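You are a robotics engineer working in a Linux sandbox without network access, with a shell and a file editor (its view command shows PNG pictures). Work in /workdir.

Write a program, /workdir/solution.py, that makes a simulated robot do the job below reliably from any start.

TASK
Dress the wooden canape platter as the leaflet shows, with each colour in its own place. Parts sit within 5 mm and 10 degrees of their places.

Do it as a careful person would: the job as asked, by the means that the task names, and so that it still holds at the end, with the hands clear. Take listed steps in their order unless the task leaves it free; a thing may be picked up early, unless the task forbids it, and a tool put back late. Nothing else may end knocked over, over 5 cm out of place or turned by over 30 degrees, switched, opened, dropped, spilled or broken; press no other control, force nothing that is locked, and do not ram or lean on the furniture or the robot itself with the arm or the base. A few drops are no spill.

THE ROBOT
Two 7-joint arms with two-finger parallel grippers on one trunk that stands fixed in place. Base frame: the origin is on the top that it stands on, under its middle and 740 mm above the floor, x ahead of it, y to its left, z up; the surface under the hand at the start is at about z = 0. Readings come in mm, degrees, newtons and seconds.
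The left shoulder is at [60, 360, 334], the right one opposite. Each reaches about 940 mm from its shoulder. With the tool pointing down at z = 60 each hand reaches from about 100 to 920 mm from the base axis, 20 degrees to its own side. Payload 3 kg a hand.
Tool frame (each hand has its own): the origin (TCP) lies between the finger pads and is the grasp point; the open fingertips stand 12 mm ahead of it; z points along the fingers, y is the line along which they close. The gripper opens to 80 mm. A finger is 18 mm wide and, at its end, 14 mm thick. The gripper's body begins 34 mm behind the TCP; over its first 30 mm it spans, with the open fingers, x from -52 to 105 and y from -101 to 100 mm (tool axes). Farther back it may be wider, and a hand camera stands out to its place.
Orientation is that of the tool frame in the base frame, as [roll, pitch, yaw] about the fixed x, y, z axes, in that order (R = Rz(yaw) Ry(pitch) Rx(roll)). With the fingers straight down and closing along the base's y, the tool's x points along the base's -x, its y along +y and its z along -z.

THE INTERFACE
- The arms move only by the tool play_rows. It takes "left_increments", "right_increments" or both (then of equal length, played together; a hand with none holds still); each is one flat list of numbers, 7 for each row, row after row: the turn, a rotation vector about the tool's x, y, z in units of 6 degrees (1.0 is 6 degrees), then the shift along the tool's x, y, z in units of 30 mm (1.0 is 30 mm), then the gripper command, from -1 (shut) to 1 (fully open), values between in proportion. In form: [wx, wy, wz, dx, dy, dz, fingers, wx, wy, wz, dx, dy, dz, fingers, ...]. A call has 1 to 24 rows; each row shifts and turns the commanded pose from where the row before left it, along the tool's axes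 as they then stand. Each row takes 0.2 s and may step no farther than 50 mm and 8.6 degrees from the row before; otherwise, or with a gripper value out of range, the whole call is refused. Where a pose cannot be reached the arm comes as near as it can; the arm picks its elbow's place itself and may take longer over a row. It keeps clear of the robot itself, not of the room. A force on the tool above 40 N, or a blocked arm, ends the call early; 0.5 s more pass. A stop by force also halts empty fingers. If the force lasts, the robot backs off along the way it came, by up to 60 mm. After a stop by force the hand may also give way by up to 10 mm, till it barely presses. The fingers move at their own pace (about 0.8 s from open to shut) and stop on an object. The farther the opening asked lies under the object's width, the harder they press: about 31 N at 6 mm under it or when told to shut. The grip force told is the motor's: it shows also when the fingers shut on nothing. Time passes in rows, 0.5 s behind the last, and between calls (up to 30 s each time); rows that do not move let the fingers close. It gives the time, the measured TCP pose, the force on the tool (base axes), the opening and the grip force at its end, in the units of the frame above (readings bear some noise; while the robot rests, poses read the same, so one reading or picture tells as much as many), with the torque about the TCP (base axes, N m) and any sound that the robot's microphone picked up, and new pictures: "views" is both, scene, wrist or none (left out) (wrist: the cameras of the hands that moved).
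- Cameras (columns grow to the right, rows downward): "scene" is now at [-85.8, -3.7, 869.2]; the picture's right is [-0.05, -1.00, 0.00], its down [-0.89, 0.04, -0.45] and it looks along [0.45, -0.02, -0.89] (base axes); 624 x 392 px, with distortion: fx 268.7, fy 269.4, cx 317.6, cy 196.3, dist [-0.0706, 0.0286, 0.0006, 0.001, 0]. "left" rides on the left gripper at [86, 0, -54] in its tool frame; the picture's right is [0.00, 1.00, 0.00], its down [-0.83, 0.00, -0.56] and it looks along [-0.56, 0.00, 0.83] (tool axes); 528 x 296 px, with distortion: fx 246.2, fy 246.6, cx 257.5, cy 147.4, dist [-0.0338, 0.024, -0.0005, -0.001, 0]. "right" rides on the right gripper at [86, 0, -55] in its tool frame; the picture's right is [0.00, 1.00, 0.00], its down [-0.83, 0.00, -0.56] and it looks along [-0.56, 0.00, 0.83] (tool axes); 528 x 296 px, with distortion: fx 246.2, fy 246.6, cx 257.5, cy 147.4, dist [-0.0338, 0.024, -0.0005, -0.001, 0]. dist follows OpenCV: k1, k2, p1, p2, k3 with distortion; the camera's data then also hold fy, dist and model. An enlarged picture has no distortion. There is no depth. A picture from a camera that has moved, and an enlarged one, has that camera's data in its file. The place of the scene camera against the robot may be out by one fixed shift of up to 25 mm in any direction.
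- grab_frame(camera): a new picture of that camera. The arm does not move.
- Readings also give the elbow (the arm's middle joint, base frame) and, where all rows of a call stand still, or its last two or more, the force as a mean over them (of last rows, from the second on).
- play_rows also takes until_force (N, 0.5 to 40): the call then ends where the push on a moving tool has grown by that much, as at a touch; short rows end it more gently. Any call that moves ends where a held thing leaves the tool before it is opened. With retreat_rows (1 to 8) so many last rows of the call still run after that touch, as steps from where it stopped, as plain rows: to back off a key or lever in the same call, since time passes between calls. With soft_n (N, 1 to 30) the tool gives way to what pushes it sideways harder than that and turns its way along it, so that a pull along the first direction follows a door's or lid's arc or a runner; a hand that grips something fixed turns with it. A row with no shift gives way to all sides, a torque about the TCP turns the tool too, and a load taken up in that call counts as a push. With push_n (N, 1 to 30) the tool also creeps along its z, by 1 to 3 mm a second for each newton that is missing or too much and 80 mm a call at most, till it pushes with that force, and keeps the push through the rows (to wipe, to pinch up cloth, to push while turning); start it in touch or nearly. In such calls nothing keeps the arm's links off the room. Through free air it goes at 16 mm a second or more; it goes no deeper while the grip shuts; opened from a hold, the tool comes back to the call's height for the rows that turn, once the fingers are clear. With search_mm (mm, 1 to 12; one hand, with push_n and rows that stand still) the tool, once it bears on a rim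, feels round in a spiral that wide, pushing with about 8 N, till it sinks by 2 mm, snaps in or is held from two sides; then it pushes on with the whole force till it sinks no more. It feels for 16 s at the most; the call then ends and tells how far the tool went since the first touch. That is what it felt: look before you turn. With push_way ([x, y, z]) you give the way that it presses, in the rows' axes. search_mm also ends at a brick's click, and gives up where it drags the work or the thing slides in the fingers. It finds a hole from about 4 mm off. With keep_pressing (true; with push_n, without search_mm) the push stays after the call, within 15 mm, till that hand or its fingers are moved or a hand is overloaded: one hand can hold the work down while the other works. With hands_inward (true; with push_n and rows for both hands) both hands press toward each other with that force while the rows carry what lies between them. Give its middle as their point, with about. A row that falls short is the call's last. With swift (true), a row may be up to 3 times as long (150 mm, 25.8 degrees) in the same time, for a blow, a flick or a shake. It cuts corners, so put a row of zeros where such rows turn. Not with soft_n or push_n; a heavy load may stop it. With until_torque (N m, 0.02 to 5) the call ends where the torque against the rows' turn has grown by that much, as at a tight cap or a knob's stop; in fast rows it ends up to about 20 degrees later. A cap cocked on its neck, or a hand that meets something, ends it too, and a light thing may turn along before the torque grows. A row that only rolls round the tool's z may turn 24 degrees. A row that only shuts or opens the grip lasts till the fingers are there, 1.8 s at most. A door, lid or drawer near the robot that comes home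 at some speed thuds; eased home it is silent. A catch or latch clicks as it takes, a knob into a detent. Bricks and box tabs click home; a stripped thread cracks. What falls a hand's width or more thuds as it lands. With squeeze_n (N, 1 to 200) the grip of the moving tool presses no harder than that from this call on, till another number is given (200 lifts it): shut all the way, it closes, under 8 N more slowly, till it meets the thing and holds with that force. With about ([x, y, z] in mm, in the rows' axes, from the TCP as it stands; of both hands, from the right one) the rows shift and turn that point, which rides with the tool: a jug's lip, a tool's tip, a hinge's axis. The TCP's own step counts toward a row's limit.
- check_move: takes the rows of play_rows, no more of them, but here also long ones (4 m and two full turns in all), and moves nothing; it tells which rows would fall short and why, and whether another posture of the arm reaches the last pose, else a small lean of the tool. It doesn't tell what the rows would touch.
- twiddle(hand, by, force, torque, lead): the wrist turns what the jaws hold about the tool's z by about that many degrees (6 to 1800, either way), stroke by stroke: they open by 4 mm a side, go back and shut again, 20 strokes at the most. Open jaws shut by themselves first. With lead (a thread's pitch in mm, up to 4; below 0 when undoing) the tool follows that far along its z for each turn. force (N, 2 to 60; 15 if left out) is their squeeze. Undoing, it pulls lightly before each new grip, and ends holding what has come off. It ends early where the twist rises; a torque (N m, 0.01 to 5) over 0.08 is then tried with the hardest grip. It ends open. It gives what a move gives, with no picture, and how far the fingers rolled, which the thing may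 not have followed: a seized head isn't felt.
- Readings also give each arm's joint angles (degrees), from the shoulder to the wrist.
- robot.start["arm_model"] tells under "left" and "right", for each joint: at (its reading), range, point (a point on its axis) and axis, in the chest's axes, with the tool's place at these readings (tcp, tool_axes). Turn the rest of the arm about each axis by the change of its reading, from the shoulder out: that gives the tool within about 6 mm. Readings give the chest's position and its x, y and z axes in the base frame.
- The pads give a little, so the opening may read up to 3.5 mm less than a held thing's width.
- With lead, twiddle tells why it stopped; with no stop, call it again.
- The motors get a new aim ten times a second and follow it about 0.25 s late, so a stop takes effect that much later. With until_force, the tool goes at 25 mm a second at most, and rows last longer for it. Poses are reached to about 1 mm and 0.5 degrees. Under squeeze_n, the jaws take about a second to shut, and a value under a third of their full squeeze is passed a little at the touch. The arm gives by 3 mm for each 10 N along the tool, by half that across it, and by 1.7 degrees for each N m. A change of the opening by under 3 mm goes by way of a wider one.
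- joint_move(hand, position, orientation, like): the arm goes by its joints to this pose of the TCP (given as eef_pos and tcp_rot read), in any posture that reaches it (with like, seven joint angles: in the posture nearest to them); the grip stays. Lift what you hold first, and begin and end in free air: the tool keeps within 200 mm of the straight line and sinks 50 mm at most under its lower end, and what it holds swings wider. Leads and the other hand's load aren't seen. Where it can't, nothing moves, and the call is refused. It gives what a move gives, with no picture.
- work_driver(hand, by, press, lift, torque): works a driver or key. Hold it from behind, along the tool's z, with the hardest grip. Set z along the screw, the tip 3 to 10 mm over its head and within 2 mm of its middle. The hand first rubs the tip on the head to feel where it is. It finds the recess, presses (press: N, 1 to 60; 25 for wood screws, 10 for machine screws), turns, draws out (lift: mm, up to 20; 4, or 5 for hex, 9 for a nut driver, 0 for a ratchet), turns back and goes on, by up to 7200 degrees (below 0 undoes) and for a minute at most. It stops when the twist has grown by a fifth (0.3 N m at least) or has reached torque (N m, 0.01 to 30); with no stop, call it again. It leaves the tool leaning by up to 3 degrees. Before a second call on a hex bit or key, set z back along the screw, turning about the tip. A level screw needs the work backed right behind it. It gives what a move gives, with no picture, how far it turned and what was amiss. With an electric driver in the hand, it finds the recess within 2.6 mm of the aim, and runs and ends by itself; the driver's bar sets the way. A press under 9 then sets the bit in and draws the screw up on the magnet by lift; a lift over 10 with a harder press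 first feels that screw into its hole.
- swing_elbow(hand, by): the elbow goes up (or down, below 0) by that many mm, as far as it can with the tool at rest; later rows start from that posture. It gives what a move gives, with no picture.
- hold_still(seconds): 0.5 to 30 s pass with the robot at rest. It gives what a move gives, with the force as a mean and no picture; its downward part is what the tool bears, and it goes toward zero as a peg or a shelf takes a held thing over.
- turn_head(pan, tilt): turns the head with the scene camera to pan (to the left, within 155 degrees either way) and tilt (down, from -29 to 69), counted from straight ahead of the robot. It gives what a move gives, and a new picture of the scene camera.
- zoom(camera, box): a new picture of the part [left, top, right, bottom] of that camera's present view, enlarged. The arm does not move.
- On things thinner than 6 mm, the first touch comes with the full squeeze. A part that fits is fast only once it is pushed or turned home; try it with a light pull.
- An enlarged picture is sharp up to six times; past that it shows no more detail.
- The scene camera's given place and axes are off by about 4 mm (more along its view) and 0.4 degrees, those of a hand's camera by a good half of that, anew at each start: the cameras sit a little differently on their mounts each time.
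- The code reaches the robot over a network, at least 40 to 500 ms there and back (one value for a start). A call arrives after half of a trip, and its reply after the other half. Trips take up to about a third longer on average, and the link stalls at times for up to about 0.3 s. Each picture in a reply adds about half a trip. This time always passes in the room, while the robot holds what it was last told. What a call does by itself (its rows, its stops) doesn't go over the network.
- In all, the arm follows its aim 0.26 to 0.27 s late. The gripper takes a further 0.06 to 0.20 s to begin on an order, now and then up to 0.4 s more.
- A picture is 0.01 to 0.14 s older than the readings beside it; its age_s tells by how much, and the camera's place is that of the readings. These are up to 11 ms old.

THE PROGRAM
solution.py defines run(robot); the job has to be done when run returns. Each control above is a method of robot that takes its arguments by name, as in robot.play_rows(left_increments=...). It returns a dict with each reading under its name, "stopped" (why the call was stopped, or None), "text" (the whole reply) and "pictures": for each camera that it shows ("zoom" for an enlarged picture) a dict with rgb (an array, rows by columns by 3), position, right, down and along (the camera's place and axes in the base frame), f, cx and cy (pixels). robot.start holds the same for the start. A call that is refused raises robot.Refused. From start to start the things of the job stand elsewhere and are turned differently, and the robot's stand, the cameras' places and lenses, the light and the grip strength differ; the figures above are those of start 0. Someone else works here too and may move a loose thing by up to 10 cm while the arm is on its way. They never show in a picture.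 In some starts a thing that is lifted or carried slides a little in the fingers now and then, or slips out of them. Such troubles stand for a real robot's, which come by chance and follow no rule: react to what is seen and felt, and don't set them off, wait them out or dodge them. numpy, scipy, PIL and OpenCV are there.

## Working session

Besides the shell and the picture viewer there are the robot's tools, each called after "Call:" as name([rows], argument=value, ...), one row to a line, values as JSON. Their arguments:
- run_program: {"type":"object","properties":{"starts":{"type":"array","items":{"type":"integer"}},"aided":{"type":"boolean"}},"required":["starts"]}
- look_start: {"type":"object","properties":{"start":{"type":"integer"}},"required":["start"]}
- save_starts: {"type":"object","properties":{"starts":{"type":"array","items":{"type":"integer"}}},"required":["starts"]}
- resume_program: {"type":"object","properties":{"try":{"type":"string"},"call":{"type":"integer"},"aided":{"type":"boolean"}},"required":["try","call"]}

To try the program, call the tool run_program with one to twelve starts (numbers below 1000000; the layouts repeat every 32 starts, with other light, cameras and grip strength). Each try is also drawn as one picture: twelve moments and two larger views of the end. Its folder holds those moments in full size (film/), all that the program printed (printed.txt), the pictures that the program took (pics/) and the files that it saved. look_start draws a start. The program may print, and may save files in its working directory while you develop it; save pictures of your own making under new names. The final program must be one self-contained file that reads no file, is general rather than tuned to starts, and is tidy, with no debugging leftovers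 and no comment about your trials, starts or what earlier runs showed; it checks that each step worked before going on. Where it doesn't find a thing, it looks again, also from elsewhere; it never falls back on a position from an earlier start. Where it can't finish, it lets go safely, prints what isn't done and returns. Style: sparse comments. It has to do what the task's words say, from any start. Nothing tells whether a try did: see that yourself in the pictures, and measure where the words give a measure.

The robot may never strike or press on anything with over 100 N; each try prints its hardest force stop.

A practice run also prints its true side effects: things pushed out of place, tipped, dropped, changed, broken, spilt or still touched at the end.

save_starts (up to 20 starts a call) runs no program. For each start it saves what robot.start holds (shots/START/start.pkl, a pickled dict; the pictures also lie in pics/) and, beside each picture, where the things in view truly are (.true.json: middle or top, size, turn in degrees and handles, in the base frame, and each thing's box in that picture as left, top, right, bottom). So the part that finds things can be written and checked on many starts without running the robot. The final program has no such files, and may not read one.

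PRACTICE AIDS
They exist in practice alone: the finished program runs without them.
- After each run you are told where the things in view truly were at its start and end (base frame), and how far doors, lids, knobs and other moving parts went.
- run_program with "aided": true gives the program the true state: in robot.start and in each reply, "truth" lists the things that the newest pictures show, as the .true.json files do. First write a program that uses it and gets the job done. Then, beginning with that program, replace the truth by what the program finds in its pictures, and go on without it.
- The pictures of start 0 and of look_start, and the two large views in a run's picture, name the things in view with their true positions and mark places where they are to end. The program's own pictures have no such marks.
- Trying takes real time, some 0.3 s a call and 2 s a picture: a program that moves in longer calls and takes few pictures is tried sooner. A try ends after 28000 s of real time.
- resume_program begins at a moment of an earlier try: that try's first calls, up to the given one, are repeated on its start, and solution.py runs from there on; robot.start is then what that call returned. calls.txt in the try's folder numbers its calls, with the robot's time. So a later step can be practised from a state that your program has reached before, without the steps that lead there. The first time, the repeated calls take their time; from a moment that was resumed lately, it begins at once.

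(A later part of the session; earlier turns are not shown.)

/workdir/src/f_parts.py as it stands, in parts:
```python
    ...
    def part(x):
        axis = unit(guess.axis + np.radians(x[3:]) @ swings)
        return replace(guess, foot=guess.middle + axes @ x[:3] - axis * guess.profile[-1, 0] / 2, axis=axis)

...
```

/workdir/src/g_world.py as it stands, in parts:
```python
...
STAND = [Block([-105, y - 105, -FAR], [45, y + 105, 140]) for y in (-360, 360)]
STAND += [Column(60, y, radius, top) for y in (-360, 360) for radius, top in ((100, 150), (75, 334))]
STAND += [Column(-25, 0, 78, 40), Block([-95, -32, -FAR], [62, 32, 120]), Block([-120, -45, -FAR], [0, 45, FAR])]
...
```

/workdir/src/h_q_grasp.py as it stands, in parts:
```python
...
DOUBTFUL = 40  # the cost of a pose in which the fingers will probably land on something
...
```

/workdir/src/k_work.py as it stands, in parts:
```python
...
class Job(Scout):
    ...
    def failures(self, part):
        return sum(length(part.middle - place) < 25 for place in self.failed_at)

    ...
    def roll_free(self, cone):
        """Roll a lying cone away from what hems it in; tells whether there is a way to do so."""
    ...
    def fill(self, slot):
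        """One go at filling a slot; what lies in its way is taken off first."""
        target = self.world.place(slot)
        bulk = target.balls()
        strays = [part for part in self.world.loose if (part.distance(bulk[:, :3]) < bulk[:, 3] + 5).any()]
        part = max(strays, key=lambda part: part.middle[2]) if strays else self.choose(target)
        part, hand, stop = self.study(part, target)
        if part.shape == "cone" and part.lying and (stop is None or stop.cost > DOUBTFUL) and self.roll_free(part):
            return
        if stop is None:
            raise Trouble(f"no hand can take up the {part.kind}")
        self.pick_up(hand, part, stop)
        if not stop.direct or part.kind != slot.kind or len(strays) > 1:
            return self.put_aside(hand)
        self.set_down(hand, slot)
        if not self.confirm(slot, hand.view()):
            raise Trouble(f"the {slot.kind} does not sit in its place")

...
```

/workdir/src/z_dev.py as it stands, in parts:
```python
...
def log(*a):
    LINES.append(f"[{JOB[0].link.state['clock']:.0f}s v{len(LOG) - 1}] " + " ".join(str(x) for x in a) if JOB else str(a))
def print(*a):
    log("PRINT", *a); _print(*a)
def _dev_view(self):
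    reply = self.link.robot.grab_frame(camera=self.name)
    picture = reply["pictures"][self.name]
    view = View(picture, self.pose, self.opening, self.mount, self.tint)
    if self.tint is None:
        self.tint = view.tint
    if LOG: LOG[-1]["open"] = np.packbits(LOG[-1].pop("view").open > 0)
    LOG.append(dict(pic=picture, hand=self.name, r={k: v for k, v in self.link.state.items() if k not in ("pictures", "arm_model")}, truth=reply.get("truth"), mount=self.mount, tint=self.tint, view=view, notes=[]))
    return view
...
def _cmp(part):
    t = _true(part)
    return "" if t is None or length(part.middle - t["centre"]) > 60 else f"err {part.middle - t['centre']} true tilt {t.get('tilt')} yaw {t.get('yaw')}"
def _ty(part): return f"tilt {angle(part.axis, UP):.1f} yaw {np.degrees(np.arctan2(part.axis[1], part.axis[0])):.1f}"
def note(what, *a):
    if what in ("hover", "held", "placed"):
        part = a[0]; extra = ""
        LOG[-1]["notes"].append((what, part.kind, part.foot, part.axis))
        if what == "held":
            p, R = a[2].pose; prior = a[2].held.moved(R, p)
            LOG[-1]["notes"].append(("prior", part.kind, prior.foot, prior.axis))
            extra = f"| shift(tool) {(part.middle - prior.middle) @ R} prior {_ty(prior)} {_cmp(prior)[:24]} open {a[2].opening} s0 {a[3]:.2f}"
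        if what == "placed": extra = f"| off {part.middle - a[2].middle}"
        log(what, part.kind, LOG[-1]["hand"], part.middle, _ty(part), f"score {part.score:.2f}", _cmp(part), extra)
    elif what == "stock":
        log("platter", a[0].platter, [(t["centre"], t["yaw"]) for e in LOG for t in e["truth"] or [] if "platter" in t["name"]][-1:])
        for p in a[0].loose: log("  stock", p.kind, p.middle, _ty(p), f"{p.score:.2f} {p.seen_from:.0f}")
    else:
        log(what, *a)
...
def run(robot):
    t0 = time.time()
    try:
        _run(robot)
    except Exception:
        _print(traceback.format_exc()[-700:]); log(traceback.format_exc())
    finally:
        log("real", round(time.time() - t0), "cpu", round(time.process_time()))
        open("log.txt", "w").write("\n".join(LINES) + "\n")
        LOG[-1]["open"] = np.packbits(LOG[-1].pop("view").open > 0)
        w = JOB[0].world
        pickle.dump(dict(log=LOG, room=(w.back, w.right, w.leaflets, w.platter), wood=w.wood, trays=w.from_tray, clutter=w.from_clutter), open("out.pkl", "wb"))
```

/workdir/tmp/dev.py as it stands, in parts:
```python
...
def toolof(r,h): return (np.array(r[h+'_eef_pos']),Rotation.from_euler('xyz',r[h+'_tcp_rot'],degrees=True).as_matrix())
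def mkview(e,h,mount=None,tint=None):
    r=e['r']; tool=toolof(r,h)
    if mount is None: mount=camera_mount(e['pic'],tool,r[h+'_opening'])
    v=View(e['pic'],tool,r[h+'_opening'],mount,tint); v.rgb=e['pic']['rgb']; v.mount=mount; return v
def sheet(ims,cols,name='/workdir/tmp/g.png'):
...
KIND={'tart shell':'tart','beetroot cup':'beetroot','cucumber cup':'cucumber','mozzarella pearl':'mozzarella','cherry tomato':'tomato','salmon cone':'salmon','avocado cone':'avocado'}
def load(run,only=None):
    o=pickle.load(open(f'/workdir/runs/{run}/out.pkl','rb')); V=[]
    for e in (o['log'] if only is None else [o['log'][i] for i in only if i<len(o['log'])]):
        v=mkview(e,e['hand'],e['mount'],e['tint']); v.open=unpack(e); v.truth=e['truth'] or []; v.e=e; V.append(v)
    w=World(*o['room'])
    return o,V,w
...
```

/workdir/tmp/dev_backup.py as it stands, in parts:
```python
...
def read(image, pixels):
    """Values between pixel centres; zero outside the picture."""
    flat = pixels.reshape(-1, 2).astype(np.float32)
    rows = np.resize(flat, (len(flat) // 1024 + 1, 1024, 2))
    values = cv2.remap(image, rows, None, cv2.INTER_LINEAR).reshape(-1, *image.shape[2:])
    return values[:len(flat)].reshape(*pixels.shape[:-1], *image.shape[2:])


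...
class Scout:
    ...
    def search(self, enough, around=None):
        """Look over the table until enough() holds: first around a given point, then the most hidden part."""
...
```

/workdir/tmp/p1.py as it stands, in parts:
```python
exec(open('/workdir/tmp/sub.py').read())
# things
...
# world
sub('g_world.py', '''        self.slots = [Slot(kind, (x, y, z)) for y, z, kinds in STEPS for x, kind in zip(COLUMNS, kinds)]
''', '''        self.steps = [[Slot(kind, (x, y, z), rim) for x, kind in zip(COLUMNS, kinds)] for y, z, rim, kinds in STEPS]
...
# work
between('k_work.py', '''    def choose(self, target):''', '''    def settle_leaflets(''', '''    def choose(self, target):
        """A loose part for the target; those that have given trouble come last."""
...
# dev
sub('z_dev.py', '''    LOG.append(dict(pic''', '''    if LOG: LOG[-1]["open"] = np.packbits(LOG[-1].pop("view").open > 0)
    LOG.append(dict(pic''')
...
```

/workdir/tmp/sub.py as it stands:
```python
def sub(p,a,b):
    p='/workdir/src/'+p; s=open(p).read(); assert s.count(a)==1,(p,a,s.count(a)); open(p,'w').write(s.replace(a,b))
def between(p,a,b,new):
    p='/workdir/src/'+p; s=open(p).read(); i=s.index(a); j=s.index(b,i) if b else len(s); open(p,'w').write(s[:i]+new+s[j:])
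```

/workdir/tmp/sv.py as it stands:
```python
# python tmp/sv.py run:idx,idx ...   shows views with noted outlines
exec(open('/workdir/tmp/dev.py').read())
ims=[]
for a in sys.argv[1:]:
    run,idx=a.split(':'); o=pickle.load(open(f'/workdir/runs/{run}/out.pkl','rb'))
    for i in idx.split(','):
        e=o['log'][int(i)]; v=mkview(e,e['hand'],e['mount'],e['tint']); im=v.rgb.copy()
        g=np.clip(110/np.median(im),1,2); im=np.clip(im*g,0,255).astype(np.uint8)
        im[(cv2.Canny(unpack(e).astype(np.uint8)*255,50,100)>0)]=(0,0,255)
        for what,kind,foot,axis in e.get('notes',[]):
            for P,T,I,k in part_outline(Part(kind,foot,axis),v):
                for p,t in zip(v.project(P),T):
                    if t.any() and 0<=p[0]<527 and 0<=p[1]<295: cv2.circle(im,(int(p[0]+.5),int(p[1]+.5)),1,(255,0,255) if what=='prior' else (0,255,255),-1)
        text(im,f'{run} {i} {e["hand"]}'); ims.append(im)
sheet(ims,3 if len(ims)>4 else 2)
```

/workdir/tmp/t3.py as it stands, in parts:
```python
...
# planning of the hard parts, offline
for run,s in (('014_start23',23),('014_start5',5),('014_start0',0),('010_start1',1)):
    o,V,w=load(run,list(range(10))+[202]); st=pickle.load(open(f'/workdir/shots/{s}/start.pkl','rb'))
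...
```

```bash
cd /workdir; ls runs/014_start0/pics | head -8 | tr '\n' ' '; ls runs/014_start23/pics | tail -4 | tr '\n' ' '; python - <<'EOF'
exec(open('/workdir/tmp/sub.py').read())
sub('g_world.py','((100, 150), (75, 334))','((99, 150), (75, 334))')
sub('k_work.py','''        if part.shape == "cone" and part.lying and (stop is None or stop.cost > DOUBTFUL) and self.roll_free(part):
            return
''','''        hemmed_in = stop is None or stop.cost > (30 if self.failures(part) < 2 else 15)
        if hemmed_in and part.shape == "cone" and part.lying and self.roll_free(part):
            return
''')
sub('z_dev.py','LOG.append(dict(pic=picture,','LOG.append(dict(pic={k: v for k, v in picture.items() if k != "rgb"},')
sub('z_dev.py','''round(time.process_time()))''','''round(time.process_time()), "MB", __import__("resource").getrusage(0).ru_maxrss // 1024)''')
s=open('tmp/dev.py').read()
s=s.replace("def load(run,only=None):\n    o=pickle.load(open(f'/workdir/runs/{run}/out.pkl','rb')); V=[]","""def rawlog(run):
    o=pickle.load(open(f'/workdir/runs/{run}/out.pkl','rb'))
    fs=sorted(glob.glob(f'/workdir/runs/{run}/pics/*.png'),key=lambda f:int(f.split('/')[-1].split('_')[0]))
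    for e,f in zip(o['log'][::-1],fs[::-1]): e['file']=f
    return o
def load(run,only=None):
    o=rawlog(run); V=[]""")
s=s.replace("    r=e['r']; tool=toolof(r,h)\n","    r=e['r']; tool=toolof(r,h)\n    if 'rgb' not in e['pic']: e['pic']['rgb']=np.array(Image.open(e['file']).convert('RGB'))\n")
open('tmp/dev.py','w').write(s)
s=open('tmp/sv.py').read().replace("pickle.load(open(f'/workdir/runs/{run}/out.pkl','rb'))","rawlog(run)")
open('tmp/sv.py','w').write(s)
exec(open('/workdir/tmp/dev.py').read())
o=rawlog('014_start0')
for i in (0,50,118): e=o['log'][i]; print(e['file'],np.abs(e['pic']['rgb'].astype(int)-np.array(Image.open(e['file']).convert('RGB'))).max())
EOF
./build.sh dev
```

```text
000_left.json 000_left.png 000_right.json 000_right.png 000_scene.json 000_scene.png 006_left.json 006_left.png 990_right.json 990_right.png 996_right.json 996_right.png /workdir/runs/014_start0/pics/006_left.png 0
/workdir/runs/014_start0/pics/277_left.png 0
/workdir/runs/014_start0/pics/667_left.png 0
1709 solution.py
```

Call:
run_program(starts=[0,1,5,23,3,4,6,8,9,10], aided=true)

```text
start 0: the program ran to its end; ended at 1038 s after 444 calls; force stops 0; side effects: none; picture: runs/016_start0/film.png
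truly, at the start (base frame, mm): canape platter middle [390.0, 0.0, 24.0], turned -90.0 degrees; tart shell middle [372.0, 266.0, 12.0], turned 42.0 degrees; beetroot cup middle [129.0, -42.0, 11.0], turned 10.0 degrees; mozzarella pearl middle [103.0, -222.0, 11.0], turned -133.0 degrees; salmon cone middle [368.0, 410.0, 11.0], turned 97.0 degrees; tart shell middle [269.0, 2.0, 8.0], turned -27.0 degrees; cucumber cup middle [266.0, -79.0, 11.0], turned -154.0 degrees; cherry tomato middle [219.0, -397.0, 11.0], turned -155.0 degrees; avocado cone middle [454.0, 354.0, 11.0], turned 75.0 degrees; tart shell middle [619.0, 315.0, 8.0], turned -90.0 degrees; beetroot cup middle [472.0, -261.0, 15.0], turned 165.0 degrees; mozzarella pearl middle [182.0, -188.0, 11.0], turned 2.0 degrees; avocado cone middle [208.0, 103.0, 11.0], turned -89.0 degrees; tart shell middle [509.0, 138.0, 8.0], turned -20.0 degrees; cucumber cup middle [500.0, -71.0, 11.0], turned -124.0 degrees; cherry tomato middle [215.0, -299.0, 11.0], turned 99.0 degrees
truly, at the end (base frame, mm): canape platter middle [390.0, 1.0, 24.0], turned -90.0 degrees; tart shell middle [359.0, -35.0, 23.0], turned 6.0 degrees; beetroot cup middle [360.0, 108.0, 30.0], turned 49.0 degrees; mozzarella pearl middle [358.0, -37.0, 47.0], turned -142.0 degrees; salmon cone middle [434.0, -108.0, 67.0], turned -156.0 degrees; tart shell middle [360.0, 109.0, 23.0], turned -32.0 degrees; cucumber cup middle [359.0, 36.0, 30.0], turned -133.0 degrees; cherry tomato middle [359.0, -110.0, 47.0], turned -177.0 degrees; avocado cone middle [434.0, -36.0, 67.0], turned -146.0 degrees; tart shell middle [359.0, -108.0, 23.0], turned 166.0 degrees; beetroot cup middle [358.0, -36.0, 30.0], turned 162.0 degrees;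 mozzarella pearl middle [360.0, 107.0, 47.0], turned 49.0 degrees; avocado cone middle [435.0, 37.0, 67.0], turned -127.0 degrees; tart shell middle [360.0, 37.0, 23.0], turned -2.0 degrees; cucumber cup middle [360.0, -110.0, 30.0], turned -148.0 degrees; cherry tomato middle [359.0, 36.0, 47.0], turned 109.0 degrees
The platter is dressed.

start 1: the program ran to its end; ended at 1644 s after 589 calls; force stops 0; side effects: none; picture: runs/016_start1/film.png
truly, at the start (base frame, mm): canape platter middle [390.0, 0.0, 24.0], turned -90.0 degrees; tart shell middle [255.0, 93.0, 8.0], turned 141.0 degrees; beetroot cup middle [221.0, -60.0, 11.0], turned 83.0 degrees; mozzarella pearl middle [118.0, -205.0, 11.0], turned 178.0 degrees; salmon cone middle [528.0, 75.0, 11.0], turned -168.0 degrees; tart shell middle [349.0, 304.0, 12.0], turned -56.0 degrees; cucumber cup middle [373.0, -385.0, 11.0], turned -6.0 degrees; cherry tomato middle [287.0, -115.0, 11.0], turned 42.0 degrees; avocado cone middle [526.0, 370.0, 11.0], turned -24.0 degrees; tart shell middle [98.0, 198.0, 8.0], turned 86.0 degrees; beetroot cup middle [192.0, -182.0, 11.0], turned -173.0 degrees; mozzarella pearl middle [488.0, -372.0, 11.0], turned -154.0 degrees; avocado cone middle [511.0, -27.0, 11.0], turned -27.0 degrees; tart shell middle [335.0, 393.0, 8.0], turned 34.0 degrees; cucumber cup middle [376.0, -232.0, 15.0], turned -173.0 degrees; cherry tomato middle [658.0, -226.0, 11.0], turned 72.0 degrees
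truly, at the end (base frame, mm): canape platter middle [390.0, 0.0, 24.0], turned -90.0 degrees; tart shell middle [360.0, 107.0, 23.0], turned 127.0 degrees; beetroot cup middle [360.0, 108.0, 30.0], turned 85.0 degrees; mozzarella pearl middle [361.0, 108.0, 47.0], turned 169.0 degrees; salmon cone middle [562.0, 74.0, 11.0], turned 166.0 degrees; tart shell middle [360.0, 35.0, 23.0], turned -49.0 degrees; cucumber cup middle [358.0, -108.0, 30.0], turned 3.0 degrees; cherry tomato middle [360.0, 36.0, 47.0], turned 59.0 degrees; avocado cone middle [434.0, -36.0, 67.0], turned 104.0 degrees; tart shell middle [358.0, -108.0, 23.0], turned -113.0 degrees; beetroot cup middle [359.0, -36.0, 30.0], turned -152.0 degrees; mozzarella pearl middle [359.0, -36.0, 47.0], turned -119.0 degrees; avocado cone middle [434.0, 36.0, 67.0], turned -30.0 degrees; tart shell middle [360.0, -36.0, 23.0], turned 94.0 degrees; cucumber cup middle [360.0, 35.0, 30.0], turned -130.0 degrees; cherry tomato middle [359.0, -108.0, 47.0], turned 162.0 degrees
the tart was not caught
the salmon is no longer where it was
Giving up: the salmon cannot be put in its place
Not done: the platter lacks salmon.

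start 5: the program ran to its end; ended at 1270 s after 498 calls; force stops 0; side effects: none; picture: runs/016_start5/film.png
truly, at the start (base frame, mm): canape platter middle [390.0, 0.0, 24.0], turned -90.0 degrees; tart shell middle [420.0, 404.0, 8.0], turned -97.0 degrees; beetroot cup middle [476.0, -292.0, 15.0], turned 133.0 degrees; mozzarella pearl middle [501.0, -21.0, 11.0], turned 80.0 degrees; salmon cone middle [506.0, 352.0, 11.0], turned -177.0 degrees; tart shell middle [153.0, 143.0, 8.0], turned -110.0 degrees; cucumber cup middle [194.0, -265.0, 11.0], turned 165.0 degrees; cherry tomato middle [172.0, -16.0, 11.0], turned -32.0 degrees; avocado cone middle [623.0, 268.0, 11.0], turned 147.0 degrees; tart shell middle [118.0, 252.0, 8.0], turned -96.0 degrees; beetroot cup middle [379.0, -420.0, 11.0], turned 134.0 degrees; mozzarella pearl middle [528.0, -66.0, 11.0], turned -18.0 degrees; avocado cone middle [537.0, 150.0, 11.0], turned -61.0 degrees; tart shell middle [271.0, 12.0, 8.0], turned 153.0 degrees; cucumber cup middle [525.0, 49.0, 11.0], turned 59.0 degrees; cherry tomato middle [249.0, -134.0, 11.0], turned 10.0 degrees
truly, at the end (base frame, mm): canape platter middle [390.0, 0.0, 24.0], turned -90.0 degrees; tart shell middle [360.0, -106.0, 23.0], turned 156.0 degrees; beetroot cup middle [358.0, 107.0, 30.0], turned 150.0 degrees; mozzarella pearl middle [359.0, 108.0, 47.0], turned 86.0 degrees; salmon cone middle [433.0, 108.0, 67.0], turned 36.0 degrees; tart shell middle [359.0, 35.0, 23.0], turned 179.0 degrees; cucumber cup middle [358.0, -108.0, 30.0], turned -154.0 degrees; cherry tomato middle [358.0, 36.0, 47.0], turned -19.0 degrees; avocado cone middle [434.0, 35.0, 67.0], turned -112.0 degrees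; tart shell middle [358.0, -35.0, 23.0], turned -49.0 degrees; beetroot cup middle [359.0, -37.0, 30.0], turned -174.0 degrees; mozzarella pearl middle [358.0, -38.0, 47.0], turned -56.0 degrees; avocado cone middle [434.0, -37.0, 67.0], turned 14.0 degrees; tart shell middle [358.0, 109.0, 23.0], turned 155.0 degrees; cucumber cup middle [358.0, 35.0, 30.0], turned 47.0 degrees; cherry tomato middle [357.0, -108.0, 47.0], turned 30.0 degrees
the tart was not caught
the avocado slipped out of the fingers
the avocado does not go into its place
The platter is dressed.

start 23: the program ran to its end; ended at 1497 s after 542 calls; force stops 1, the hardest at 40 N; side effects: none; picture: runs/016_start23/film.png
truly, at the start (base frame, mm): canape platter middle [378.0, -94.0, 24.0], turned -96.0 degrees; tart shell middle [114.0, 34.0, 8.0], turned 73.0 degrees; beetroot cup middle [462.0, -512.0, 11.0], turned 71.0 degrees; mozzarella pearl middle [186.0, -214.0, 11.0], turned 0.0 degrees; salmon cone middle [667.0, 221.0, 11.0], turned -155.0 degrees; tart shell middle [175.0, -82.0, 8.0], turned 7.0 degrees; cucumber cup middle [562.0, -448.0, 11.0], turned -59.0 degrees; cherry tomato middle [102.0, -250.0, 11.0], turned 104.0 degrees; avocado cone middle [479.0, 222.0, 11.0], turned -97.0 degrees; tart shell middle [151.0, 245.0, 8.0], turned 102.0 degrees; beetroot cup middle [256.0, -80.0, 11.0], turned 167.0 degrees; mozzarella pearl middle [307.0, -510.0, 11.0], turned 123.0 degrees; avocado cone middle [342.0, 297.0, 16.0], turned -158.0 degrees; tart shell middle [513.0, -52.0, 8.0], turned 98.0 degrees; cucumber cup middle [513.0, -122.0, 11.0], turned 129.0 degrees; cherry tomato middle [249.0, -175.0, 11.0], turned -174.0 degrees
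truly, at the end (base frame, mm): canape platter middle [378.0, -94.0, 24.0], turned -96.0 degrees; tart shell middle [344.0, -127.0, 23.0], turned 135.0 degrees; beetroot cup middle [359.0, 16.0, 30.0], turned 140.0 degrees; mozzarella pearl middle [359.0, 16.0, 47.0], turned 8.0 degrees; salmon cone middle [410.0, -206.0, 67.0], turned -72.0 degrees; tart shell middle [352.0, -55.0, 23.0], turned 7.0 degrees; cucumber cup middle [337.0, -199.0, 30.0], turned -20.0 degrees; cherry tomato middle [337.0, -198.0, 47.0], turned 144.0 degrees; avocado cone middle [426.0, -63.0, 67.0], turned 52.0 degrees; tart shell middle [337.0, -199.0, 23.0], turned 131.0 degrees; beetroot cup middle [344.0, -127.0, 30.0], turned 151.0 degrees; mozzarella pearl middle [344.0, -127.0, 47.0], turned -166.0 degrees; avocado cone middle [418.0, -134.0, 67.0], turned -102.0 degrees; tart shell middle [359.0, 16.0, 23.0], turned 122.0 degrees; cucumber cup middle [352.0, -58.0, 30.0], turned 158.0 degrees; cherry tomato middle [352.0, -58.0, 47.0], turned -136.0 degrees
the beetroot was not caught
the avocado does not go into its place
the avocado does not go into its place
The platter is dressed.

start 3: the program ran to its end; ended at 1827 s after 560 calls; force stops 0; side effects: none; picture: runs/016_start3/film.png
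truly, at the start (base frame, mm): canape platter middle [390.0, 50.0, 24.0], turned -90.0 degrees; tart shell middle [414.0, 452.0, 8.0], turned -90.0 degrees; beetroot cup middle [165.0, 11.0, 11.0], turned 123.0 degrees; mozzarella pearl middle [212.0, -67.0, 11.0], turned 106.0 degrees; salmon cone middle [612.0, 326.0, 11.0], turned 10.0 degrees; tart shell middle [121.0, 118.0, 8.0], turned 1.0 degrees; cucumber cup middle [454.0, -364.0, 11.0], turned 100.0 degrees; cherry tomato middle [222.0, -337.0, 11.0], turned 7.0 degrees; avocado cone middle [277.0, 158.0, 11.0], turned -116.0 degrees; tart shell middle [357.0, 363.0, 12.0], turned 124.0 degrees; beetroot cup middle [285.0, 58.0, 11.0], turned 103.0 degrees; mozzarella pearl middle [385.0, -363.0, 11.0], turned -76.0 degrees; avocado cone middle [507.0, 414.0, 11.0], turned 56.0 degrees; tart shell middle [212.0, 81.0, 8.0], turned 79.0 degrees; cucumber cup middle [280.0, -90.0, 11.0], turned 23.0 degrees; cherry tomato middle [228.0, 20.0, 11.0], turned 36.0 degrees
truly, at the end (base frame, mm): canape platter middle [373.0, 55.0, 24.0], turned -98.0 degrees; tart shell middle [330.0, -48.0, 23.0], turned 178.0 degrees; beetroot cup middle [339.0, 22.0, 30.0], turned 156.0 degrees; mozzarella pearl middle [358.0, 165.0, 47.0], turned 143.0 degrees; salmon cone middle [431.0, 156.0, 67.0], turned 10.0 degrees; tart shell middle [349.0, 95.0, 23.0], turned -41.0 degrees; cucumber cup middle [331.0, -48.0, 30.0], turned 83.0 degrees; cherry tomato middle [330.0, -48.0, 47.0], turned 22.0 degrees; avocado cone middle [422.0, 85.0, 67.0], turned -60.0 degrees; tart shell middle [338.0, 22.0, 23.0], turned 97.0 degrees; beetroot cup middle [359.0, 164.0, 30.0], turned 95.0 degrees; mozzarella pearl middle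 [340.0, 22.0, 47.0], turned -68.0 degrees; avocado cone middle [412.0, 13.0, 67.0], turned -124.0 degrees; tart shell middle [358.0, 165.0, 23.0], turned 73.0 degrees; cucumber cup middle [349.0, 94.0, 30.0], turned 37.0 degrees; cherry tomato middle [350.0, 94.0, 47.0], turned 59.0 degrees
joint_move was refused: it found no way there; nothing moved
Giving up: the salmon cannot be put in its place
Not done: the platter lacks salmon.

start 4: the program ran to its end; ended at 1381 s after 486 calls; force stops 0; side effects: none; picture: runs/016_start4/film.png
truly, at the start (base frame, mm): canape platter middle [348.0, 28.0, 24.0], turned -176.0 degrees; tart shell middle [343.0, 393.0, 8.0], turned 69.0 degrees; beetroot cup middle [376.0, -353.0, 11.0], turned -41.0 degrees; mozzarella pearl middle [217.0, -196.0, 11.0], turned -5.0 degrees; salmon cone middle [144.0, 84.0, 11.0], turned -40.0 degrees; tart shell middle [185.0, 261.0, 8.0], turned 84.0 degrees; cucumber cup middle [378.0, -263.0, 15.0], turned -106.0 degrees; cherry tomato middle [133.0, -77.0, 11.0], turned -149.0 degrees; avocado cone middle [613.0, 363.0, 11.0], turned -77.0 degrees; tart shell middle [264.0, 435.0, 8.0], turned -166.0 degrees; beetroot cup middle [452.0, -271.0, 15.0], turned -10.0 degrees; mozzarella pearl middle [436.0, -93.0, 11.0], turned -39.0 degrees; avocado cone middle [453.0, 358.0, 11.0], turned -61.0 degrees; tart shell middle [351.0, 268.0, 12.0], turned -45.0 degrees; cucumber cup middle [246.0, -115.0, 11.0], turned 23.0 degrees; cherry tomato middle [410.0, -435.0, 11.0], turned 147.0 degrees
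truly, at the end (base frame, mm): canape platter middle [348.0, 28.0, 24.0], turned -176.0 degrees; tart shell middle [311.0, 54.0, 23.0], turned 108.0 degrees; beetroot cup middle [311.0, 56.0, 30.0], turned -15.0 degrees; mozzarella pearl middle [311.0, 56.0, 47.0], turned 25.0 degrees; salmon cone middle [458.0, -9.0, 67.0], turned -174.0 degrees; tart shell middle [384.0, 60.0, 23.0], turned 77.0 degrees; cucumber cup middle [239.0, 51.0, 30.0], turned -116.0 degrees; cherry tomato middle [384.0, 60.0, 47.0], turned -89.0 degrees; avocado cone middle [315.0, -18.0, 67.0], turned -165.0 degrees; tart shell middle [239.0, 52.0, 23.0], turned -145.0 degrees; beetroot cup middle [455.0, 65.0, 30.0], turned 7.0 degrees; mozzarella pearl middle [455.0, 64.0, 47.0], turned -27.0 degrees; avocado cone middle [388.0, -13.0, 67.0], turned 53.0 degrees; tart shell middle [453.0, 66.0, 23.0], turned -73.0 degrees; cucumber cup middle [384.0, 60.0, 30.0], turned 52.0 degrees; cherry tomato middle [239.0, 51.0, 47.0], turned -136.0 degrees
The platter is dressed.

start 6: the program ran to its end; ended at 1526 s after 580 calls; force stops 0; side effects: none; picture: runs/016_start6/film.png
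truly, at the start (base frame, mm): canape platter middle [354.0, -350.0, 24.0], turned -92.0 degrees; tart shell middle [321.0, -97.0, 12.0], turned 68.0 degrees; beetroot cup middle [464.0, -357.0, 11.0], turned 20.0 degrees; salmon cone middle [665.0, -56.0, 11.0], turned -127.0 degrees; tart shell middle [227.0, -72.0, 12.0], turned 86.0 degrees; cherry tomato middle [479.0, -420.0, 11.0], turned 176.0 degrees; avocado cone middle [176.0, 101.0, 11.0], turned 23.0 degrees; tart shell middle [373.0, 42.0, 8.0], turned 4.0 degrees; beetroot cup middle [464.0, -280.0, 11.0], turned 174.0 degrees; mozzarella pearl middle [630.0, -599.0, 11.0], turned -106.0 degrees; avocado cone middle [493.0, 23.0, 11.0], turned 15.0 degrees; tart shell middle [184.0, -231.0, 8.0], turned -158.0 degrees; cucumber cup middle [309.0, -751.0, 11.0], turned 93.0 degrees; cherry tomato middle [513.0, -635.0, 11.0], turned 56.0 degrees; salmon cone middle [21.0, -166.0, 11.0], turned 12.0 degrees; cone stand middle [445.0, -100.0, 15.0], turned -90.0 degrees
truly, at the end (base frame, mm): canape platter middle [353.0, -351.0, 24.0], turned -91.0 degrees; tart shell middle [322.0, -313.0, 23.0], turned 19.0 degrees; beetroot cup middle [318.0, -385.0, 33.0], turned 168.0 degrees; mozzarella pearl middle [597.0, -7.0, 11.0], turned -94.0 degrees; salmon cone middle [665.0, -56.0, 11.0], turned -127.0 degrees; tart shell middle [320.0, -387.0, 23.0], turned 146.0 degrees; cucumber cup middle [323.0, -315.0, 30.0], turned 150.0 degrees; cherry tomato middle [323.0, -315.0, 47.0], turned -164.0 degrees; avocado cone middle [176.0, 101.0, 11.0], turned 23.0 degrees; tart shell middle [321.0, -460.0, 23.0], turned -83.0 degrees; beetroot cup middle [324.0, -244.0, 30.0], turned -167.0 degrees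; mozzarella pearl middle [323.0, -244.0, 47.0], turned -28.0 degrees; avocado cone middle [493.0, 23.0, 11.0], turned 15.0 degrees; tart shell middle [325.0, -243.0, 23.0], turned -129.0 degrees; cucumber cup middle [322.0, -461.0, 30.0], turned 117.0 degrees; cherry tomato middle [322.0, -460.0, 47.0], turned 44.0 degrees
the beetroot slipped out of the fingers
the mozzarella does not go into its place
the mozzarella does not go into its place
the mozzarella does not go into its place
the mozzarella does not go into its place
the mozzarella does not go into its place
the mozzarella does not go into its place
the mozzarella does not go into its place
the mozzarella does not go into its place
the mozzarella does not go into its place
Giving up: the mozzarella cannot be put in its place
Not done: the platter lacks mozzarella, salmon, avocado, avocado, salmon.

start 8: the program ran to its end; ended at 1051 s after 412 calls; force stops 0; side effects: none; picture: runs/016_start8/film.png
truly, at the start (base frame, mm): canape platter middle [370.0, -106.0, 24.0], turned -179.0 degrees; tart shell middle [151.0, 174.0, 8.0], turned -49.0 degrees; beetroot cup middle [383.0, -484.0, 11.0], turned 81.0 degrees; mozzarella pearl middle [366.0, -230.0, 11.0], turned -31.0 degrees; salmon cone middle [580.0, 236.0, 11.0], turned -112.0 degrees; tart shell middle [138.0, 81.0, 8.0], turned 144.0 degrees; cucumber cup middle [117.0, -233.0, 11.0], turned -125.0 degrees; cherry tomato middle [420.0, -390.0, 15.0], turned 90.0 degrees; avocado cone middle [421.0, 304.0, 11.0], turned -50.0 degrees; tart shell middle [289.0, 144.0, 12.0], turned 111.0 degrees; beetroot cup middle [565.0, -449.0, 11.0], turned -37.0 degrees; mozzarella pearl middle [435.0, -501.0, 11.0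], turned -29.0 degrees; avocado cone middle [277.0, 44.0, 15.0], turned -31.0 degrees; tart shell middle [616.0, 121.0, 8.0], turned 2.0 degrees; cherry tomato middle [519.0, -209.0, 11.0], turned -110.0 degrees; salmon cone middle [481.0, -1.0, 11.0], turned -25.0 degrees
truly, at the end (base frame, mm): canape platter middle [370.0, -106.0, 24.0], turned -179.0 degrees; tart shell middle [263.0, -78.0, 23.0], turned -18.0 degrees; beetroot cup middle [333.0, -75.0, 30.0], turned 169.0 degrees; mozzarella pearl middle [477.0, -75.0, 47.0], turned -19.0 degrees; salmon cone middle [262.0, -152.0, 67.0], turned -172.0 degrees; tart shell middle [333.0, -75.0, 23.0], turned 106.0 degrees; cucumber cup middle [405.0, -74.0, 30.0], turned -106.0 degrees; cherry tomato middle [264.0, -76.0, 47.0], turned -151.0 degrees; avocado cone middle [334.0, -151.0, 67.0], turned 42.0 degrees; tart shell middle [404.0, -76.0, 23.0], turned 85.0 degrees; beetroot cup middle [476.0, -75.0, 30.0], turned 18.0 degrees; mozzarella pearl middle [333.0, -75.0, 47.0], turned 73.0 degrees; avocado cone middle [406.0, -150.0, 67.0], turned 16.0 degrees; tart shell middle [477.0, -75.0, 23.0], turned 17.0 degrees; cucumber cup middle [262.0, -77.0, 30.0], turned -3.0 degrees; cherry tomato middle [405.0, -75.0, 47.0], turned -80.0 degrees
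The platter is dressed.

start 9: the program ran to its end; ended at 1292 s after 481 calls; force stops 1, the hardest at 40 N; side effects: none; picture: runs/016_start9/film.png
truly, at the start (base frame, mm): canape platter middle [399.0, -100.0, 24.0], turned -88.0 degrees; tart shell middle [361.0, 222.0, 12.0], turned -20.0 degrees; beetroot cup middle [270.0, -508.0, 11.0], turned -91.0 degrees; mozzarella pearl middle [203.0, -53.0, 11.0], turned -171.0 degrees; salmon cone middle [278.0, -38.0, 11.0], turned 170.0 degrees; tart shell middle [277.0, 133.0, 12.0], turned 107.0 degrees; cucumber cup middle [527.0, -206.0, 11.0], turned -10.0 degrees; cherry tomato middle [193.0, -158.0, 11.0], turned -178.0 degrees; avocado cone middle [538.0, 54.0, 11.0], turned 177.0 degrees; tart shell middle [133.0, 213.0, 8.0], turned -69.0 degrees; beetroot cup middle [543.0, -477.0, 11.0], turned 73.0 degrees; mozzarella pearl middle [632.0, -421.0, 11.0], turned -45.0 degrees; avocado cone middle [601.0, 269.0, 11.0], turned 165.0 degrees; tart shell middle [357.0, 133.0, 12.0], turned 141.0 degrees; cucumber cup middle [375.0, -339.0, 15.0], turned 175.0 degrees; cherry tomato middle [643.0, -356.0, 11.0], turned 147.0 degrees
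truly, at the end (base frame, mm): canape platter middle [399.0, -100.0, 24.0], turned -88.0 degrees; tart shell middle [370.0, -138.0, 23.0], turned -25.0 degrees; beetroot cup middle [370.0, -137.0, 30.0], turned -30.0 degrees; mozzarella pearl middle [364.0, 5.0, 47.0], turned -176.0 degrees; salmon cone middle [447.0, -207.0, 67.0], turned 33.0 degrees; tart shell middle [366.0, -67.0, 23.0], turned 105.0 degrees; cucumber cup middle [367.0, -67.0, 30.0], turned 29.0 degrees; cherry tomato middle [367.0, -68.0, 47.0], turned -149.0 degrees; avocado cone middle [445.0, -135.0, 67.0], turned 107.0 degrees; tart shell middle [374.0, -211.0, 23.0], turned 11.0 degrees; beetroot cup middle [364.0, 5.0, 30.0], turned 133.0 degrees; mozzarella pearl middle [371.0, -137.0, 47.0], turned -19.0 degrees; avocado cone middle [441.0, -63.0, 67.0], turned 166.0 degrees; tart shell middle [364.0, 5.0, 23.0], turned 136.0 degrees; cucumber cup middle [373.0, -212.0, 30.0], turned -154.0 degrees; cherry tomato middle [372.0, -212.0, 47.0], turned -144.0 degrees
The platter is dressed.

start 10: the program ran to its end; ended at 1408 s after 512 calls; force stops 0; side effects: none; picture: runs/016_start10/film.png
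truly, at the start (base frame, mm): canape platter middle [386.0, 7.0, 24.0], turned -90.0 degrees; tart shell middle [247.0, 95.0, 8.0], turned -123.0 degrees; beetroot cup middle [283.0, -307.0, 15.0], turned 41.0 degrees; mozzarella pearl middle [372.0, -431.0, 11.0], turned -28.0 degrees; salmon cone middle [648.0, 280.0, 11.0], turned 134.0 degrees; tart shell middle [149.0, 215.0, 8.0], turned 29.0 degrees; cucumber cup middle [253.0, -104.0, 11.0], turned -98.0 degrees; cherry tomato middle [185.0, -202.0, 11.0], turned 15.0 degrees; avocado cone middle [550.0, 382.0, 11.0], turned 163.0 degrees; tart shell middle [437.0, 373.0, 8.0], turned -2.0 degrees; beetroot cup middle [239.0, 4.0, 11.0], turned -158.0 degrees; mozzarella pearl middle [368.0, -374.0, 11.0], turned 23.0 degrees; avocado cone middle [547.0, 180.0, 11.0], turned -46.0 degrees; tart shell middle [515.0, 67.0, 8.0], turned -98.0 degrees; cucumber cup middle [335.0, -203.0, 15.0], turned 40.0 degrees; cherry tomato middle [458.0, -415.0, 11.0], turned 82.0 degrees
truly, at the end (base frame, mm): canape platter middle [386.0, 7.0, 24.0], turned -90.0 degrees; tart shell middle [355.0, 114.0, 23.0], turned -129.0 degrees; beetroot cup middle [355.0, -29.0, 30.0], turned 84.0 degrees; mozzarella pearl middle [355.0, -29.0, 47.0], turned 27.0 degrees; salmon cone middle [430.0, 115.0, 67.0], turned -104.0 degrees; tart shell middle [355.0, -30.0, 23.0], turned -9.0 degrees; cucumber cup middle [355.0, 41.0, 30.0], turned -75.0 degrees; cherry tomato middle [355.0, 42.0, 47.0], turned 76.0 degrees; avocado cone middle [430.0, 43.0, 67.0], turned -111.0 degrees; tart shell middle [355.0, -101.0, 23.0], turned -123.0 degrees; beetroot cup middle [355.0, 115.0, 30.0], turned -137.0 degrees; mozzarella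 pearl middle [355.0, 115.0, 47.0], turned -97.0 degrees; avocado cone middle [551.0, 176.0, 11.0], turned -45.0 degrees; tart shell middle [355.0, 43.0, 23.0], turned -109.0 degrees; cucumber cup middle [355.0, -101.0, 30.0], turned 41.0 degrees; cherry tomato middle [355.0, -101.0, 47.0], turned 118.0 degrees
the avocado does not go into its place
the avocado is no longer where it was
the fingers do not get down to the avocado
the fingers do not get down to the avocado
the fingers do not get down to the avocado
the fingers do not get down to the avocado
the fingers do not get down to the avocado
the fingers do not get down to the avocado
the fingers do not get down to the avocado
the fingers do not get down to the avocado
Giving up: the avocado cannot be put in its place
Not done: the platter lacks avocado.
```

```bash
cd /workdir; cat > tmp/an.py <<'EOF'
# python tmp/an.py run [from_view] [to_view] [all]  : anomalies only
import sys,re
run=sys.argv[1]; lo=int(sys.argv[2]) if len(sys.argv)>2 else 0; hi=int(sys.argv[3]) if len(sys.argv)>3 else 9999; every=len(sys.argv)>4
for l in open(f'/workdir/runs/{run}/log.txt'):
    m=re.match(r'\[(\d+)s v(-?\d+)\] (.*)',l)
    if not m: print(l.rstrip()[:160]); continue
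    v=int(m[2]); t=m[3]
    if not lo<=v<=hi or t.startswith('  stock') or t.startswith('leaflet'): continue
    t=re.sub(r'np\.float64|array|np\.','',t); t=re.sub(r'\s+',' ',t).replace('[ ','[').replace(' ]',']').replace('true tilt','T').replace('score','s').replace('shift(tool)','sh').replace('. ',' ').replace('.]',']').replace('.,',',')
    num=lambda s:[float(x) for x in re.findall(r'-?\d+\.?\d*',s)]
    w=t.split()[0]; show=True
    if w in('hover','held','placed'):
        e=re.findall(r'err \[([^\]]*)\]',t); s=float(re.search(r' s ([\d.]+)',t)[1]); T=re.search(r' T (\d+)',t)
        big=any(max(map(abs,num(x)))>3.2 for x in e if num(x))
        tilt=w!='hover' and T and int(T[1])>4 and t.split()[1] not in('mozzarella','tomato')
        s0=re.search(r's0 ([\d.]+)',t); off=re.search(r'off \[([^\]]*)\]',t)
        show=big or s<0.4 or tilt or (s0 and float(s0[1])<0.5 and s>float(s0[1])+.2) or (off and sum(x*x for x in num(off[1]))>16)
        if t.split()[1] not in('salmon','avocado'): t=re.sub(r' yaw -?[\d.]+','',t)
        t=re.sub(r'prior tilt [\d.]+( yaw -?[\d.]+)?','prior',t); t=re.sub(r'\] t[rue ]*t?[ilt]* open','] open',t)
    elif w=='plan': c=re.search(r'\(\(?([\d.]+)',t); show=not c or float(c[1])>12
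    elif w=='lowered': show=abs(num(t)[2])>3.4
    elif w=='shut': show=False
    elif w=='platter': show='anew' in t or num(t)[-1]>2.5 and 'middle' not in t and '([' not in t
    if w=='stopped': t=re.sub(r'stopped (\w+) stopped (in row \d+ )?',r'STOP \1 ',t)[:90]
    if show or every: print(f'v{v}',t[:175])
EOF
for s in 0 4 8 9 23 5; do echo "== $s"; python tmp/an.py 016_start$s; done
```

```text
== 0
v3 platter [388.9 -0.2 -90.2] [0.9 0.9] 3.6858559804648863
v59 plan salmon left [513.7 51.7 10.7] ((27.3), False, ([-1, -6, -100]), 80)
v60 aside [211.2 -9.8 16.7]
v69 plan avocado left [452.9 354.2 11.2] ((26.8), False, ([23, -17, -96]), 46)
v70 aside [216.5 -26.5 20.1]
v79 PRINT The platter is dressed.
v79 real 1903 cpu 336 MB 140
== 4
v57 plan salmon left [580.5 270.4 11] ((42.9), True_, ([-26, -2, -96]), 46)
v57 stroke right 11.901149416589917 [584.3 252 45.9] [53.9 -19.6 -81.9] [49.8 4.8 -0]
v57 lowered [0.8 0.9 3.5] True
v57 short play_rows right hand out of reach, approached as far as the arm can: row 11 (row 11: the arm is stretched; short by 3.0 mm and 0.0 degrees)
v70 plan salmon left [580.4 271.2 11] ((45.2), True_, ([-26, -2, -97]), 46)
v70 stroke left 11.273606526211706 [584.2 252.7 45.1] [32.1 -11.7 -94] [49.8 4.6 -0]
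v70 lowered [-0.2 -0.2 3.7] True
v71 plan salmon left [586.4 271.9 11.2] ((53.1), True_, ([2, 0, -100]), 52)
v71 stroke left 10.134818050857234 [591.9 253.9 45.4] [26.2 -22 -94] [49.1 9.3 -0]
v72 plan salmon left [593.9 273.5 10.8] ((30.5), False, ([2, -5, -100]), 72)
v72 stroke left 10.121587886158704 [599.9 255.7 45.1] [26.2 -22 -94] [48.8 11 -0]
v73 plan salmon left [608.8 276.1 11.1] ((19.6), False, ([-11, -4, -99]), 40)
v73 stroke left 10.093743499538459 [616.1 258.8 45.3] [17.1 -29.6 -94] [47.9 14.3 -0]
v74 plan salmon left [619.7 278.8 11.2] ((17.2), False, ([-3, -3, -100]), 46)
v75 aside [652.2 322.1 17.1]
v80 PRINT The platter is dressed.
v80 real 2731 cpu 584 MB 139
== 8
v3 platter found anew [369.1 -106 -179.8] 0.6547619047619048 [0.6 0.6]
v3 platter [369.1 -106 -179.8] [0.6 0.6] 2.5122434316151567
v44 placed mozzarella right [477 -75.6 46.8] tilt 0.0 s 0.00 | off [0 0 0]
v44 placed mozzarella right [333 -76.2 46.8] tilt 0.0 s 0.00 | off [0 0 0]
v62 plan salmon right [480.5 -1.5 12.6] ((14.6), True_, ([5, -2, -100]), 62)
v78 held salmon left [260.2 -145.1 131.6] tilt 11.2 yaw -78.2 s 0.65 err [-0.8 3.9 0.6] T 1 yaw -172.0 | sh [1.9 0.3 4.8] prior err [-0.1 -1.2 0.9] open 26.3 s0 0.47
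v80 PRINT The platter is dressed.
v80 real 2182 cpu 416 MB 141
== 9
v23 STOP play_rows (right hand): the force on the tool passed its limit at 40 N (the readings 
v64 plan salmon right [278.5 -38.5 12] ((40.9), True_, ([27, -29, -92]), 46)
v64 stroke right 12.374892366157175 [278.7 -19.7 46.3] [-34.2 0 -94] [-49.7 5.8 0]
v69 plan avocado right [538.9 55 11.7] ((73.8), False, ([14, 5, -99]), 72)
v69 stroke right 16.440919307895452 [538.6 73.8 46.1] [17.1 -29.6 -94] [-49.8 4.5 0]
v72 held avocado left [442.9 -60 127.1] tilt 1.3 yaw -153.9 s 0.63 err [0.9 3 -3.9] T 1 yaw 166.0 | sh [-2.6 -0.6 5.4] prior err [-0.5 -0.6 0.8] open 29.9 s0 0.41
v74 plan avocado left [537.3 54.4 12.6] ((72.7), False, ([5, -30, -95]), 72)
v74 stroke left 17.06461084117479 [537.2 73.2 44.3] [0 0 -100] [-49.8 5 0]
v75 plan avocado left [532.8 54.5 12.8] ((19.3), False, ([32, -2, -95]), 46)
v75 stroke left 14.576855914051118 [531.1 73.2 44.6] [0 0 -100] [-50 0.9 0]
v82 plan salmon left [271.1 -37.7 12.1] ((27.5), False, ([-20, -28, -94]), 80)
v82 stroke left 9.599505828976758 [269.7 -19 44.1] [0 0 -100] [-50 1.6 0]
v87 PRINT The platter is dressed.
v87 real 2781 cpu 625 MB 140
== 23
v18 STOP play_rows (right hand): the force on the tool passed its limit at 40 N (the readings 
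v26 PRINT the beetroot was not caught
v60 plan tomato right [101.6 -251.7 11] ((16.2), True_, ([-27, -75, -60]), 47)
v62 held tomato right [337.1 -199.1 111.8] tilt 0.2 s 0.38 err [0.1 -0.1 -0.2] T 0 | sh [0.2 -0 0.2] prior err [0 0.1 -0.2] open 21.8 s0 0.38
v65 plan salmon right [531.9 42.8 10.9] ((23.9), False, ([16, 7, -99]), 58)
v66 aside [219.8 -22.3 19.4]
v73 held avocado right [423.4 -61.9 128.8] tilt 1.2 yaw 143.0 s 0.72 err [-2.6 1.1 -1.2] T 7 yaw -123.0 | sh [-2.2 -0.1 4.1] prior err [-0.7 -1 2.5] open 30.1 s0 0.47
v74 held avocado right [423.2 -61 129] tilt 2.1 yaw -69.5 s 0.68 err [-3.8 4 -4] T 6 yaw -123.0 | sh [-1.4 -0.2 4.4] prior err [-1.4 1.5 -0.8] open 30.1 s0 0.39
v75 held avocado right [425.2 -64.1 132.2] tilt 0.2 yaw -2.1 s 0.75 err [-4.8 3.9 -4.8] T 7 yaw -124.0 | sh [-0 -0 -0.1] prior err [-4.8 3.9 -4.8] open 30.1 s0 0.75
v75 lowered [-0.3 1.4 22.1] True
v76 PRINT the avocado does not go into its place
v76 aside [225.1 -15.5 23.1]
v77 plan avocado right [478.8 223.7 10.7] ((36.8), True_, ([45, -22, -87]), 52)
v77 stroke right 10.456634958628797 [460.7 228.6 42.9] [0 0 -100] [7.7 49.4 -0]
v77 lowered [-0.9 1.4 3.5] True
v80 lowered [-0.7 0.6 12.9] True
v81 PRINT the avocado does not go into its place
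v81 aside [223.4 -21.8 18.6]
v82 plan avocado right [479.5 228.8 10.8] ((47.3), False, ([-2, 16, -99]), 80)
v82 stroke right 11.080760451527919 [461.9 235.2 42.8] [0 0 -100] [12.1 48.5 -0]
v82 lowered [0 -0.3 3.7] True
v89 lowered [0.9 0.2 4.3] True
v91 plan avocado left [482.2 234.4 10.3] ((30.7), False, ([21, -24, -95]), 72)
v91 stroke left 10.25396939349384 [465.3 242.5 42.4] [0 0 -100] [16.7 47.1 -0]
v91 lowered [-1.1 1 3.9] True
v96 PRINT The platter is dressed.
v96 real 2937 cpu 701 MB 140
== 5
v3 platter [388.7 0 -90] [0.9 0.9] 4.101413680466261
v11 PRINT the tart was not caught
v12 plan tart right [117.3 252.2 7.9] ((22.8), False, ([-18, 48, -86]), 73)
v13 aside [649.4 -332.6 18]
v13 lowered [0.8 -0.3 9.5] True
v24 held tart left [358.9 -107 87.8] tilt 0.1 s 0.73 err [-0.1 -1 -1.2] T 6 | sh [0.2 0.2 -0.2] prior err [0 -1.3 -1.4] open 47.4 s0 0.73
v26 held tart left [358.4 -107.9 87.5] tilt 0.2 s 0.76 err [0.4 -0.9 -0.5] T 6 | sh [0.2 0.2 -0.2] prior err [0.4 -1.2 -0.7] open 47.4 s0 0.76
v68 STOP joint_move (left hand): the held thing left the tool; the commanded pose is now the m
v68 PRINT the avocado slipped out of the fingers
v69 placed avocado left [432.7 36 67] tilt 0.0 yaw 0.0 s 0.00 | off [0 0 0]
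v69 placed avocado left [432.7 -36 67] tilt 0.0 yaw 0.0 s 0.00 | off [0 0 0]
v77 plan avocado left [543.2 126.6 11.4] ((13.2), True_, ([8, 13, -99]), 52)
v81 held avocado left [436.5 -32.7 131.4] tilt 12.1 yaw -140.6 s 0.65 err [5.5 4.3 1.4] T 4 yaw -119.0 | sh [0.4 -0.4 5.4] prior err [1.6 0.6 2] open 30.0 s0 0.34
v82 held avocado left [432.3 -37 132.2] tilt 0.0 yaw -169.1 s 0.69 err [3.3 5 0.2] T 16 yaw -99.0 | sh [-0 0.1 -0.2] prior err [3.4 5.2 0.1] open 30.0 s0 0.69
v82 lowered [0.9 1.2 25.1] True
v83 PRINT the avocado does not go into its place
v83 aside [201.1 8.2 32.5]
v90 lowered [-0.5 0.6 6.4] True
v92 PRINT The platter is dressed.
v92 real 2252 cpu 392 MB 140
```

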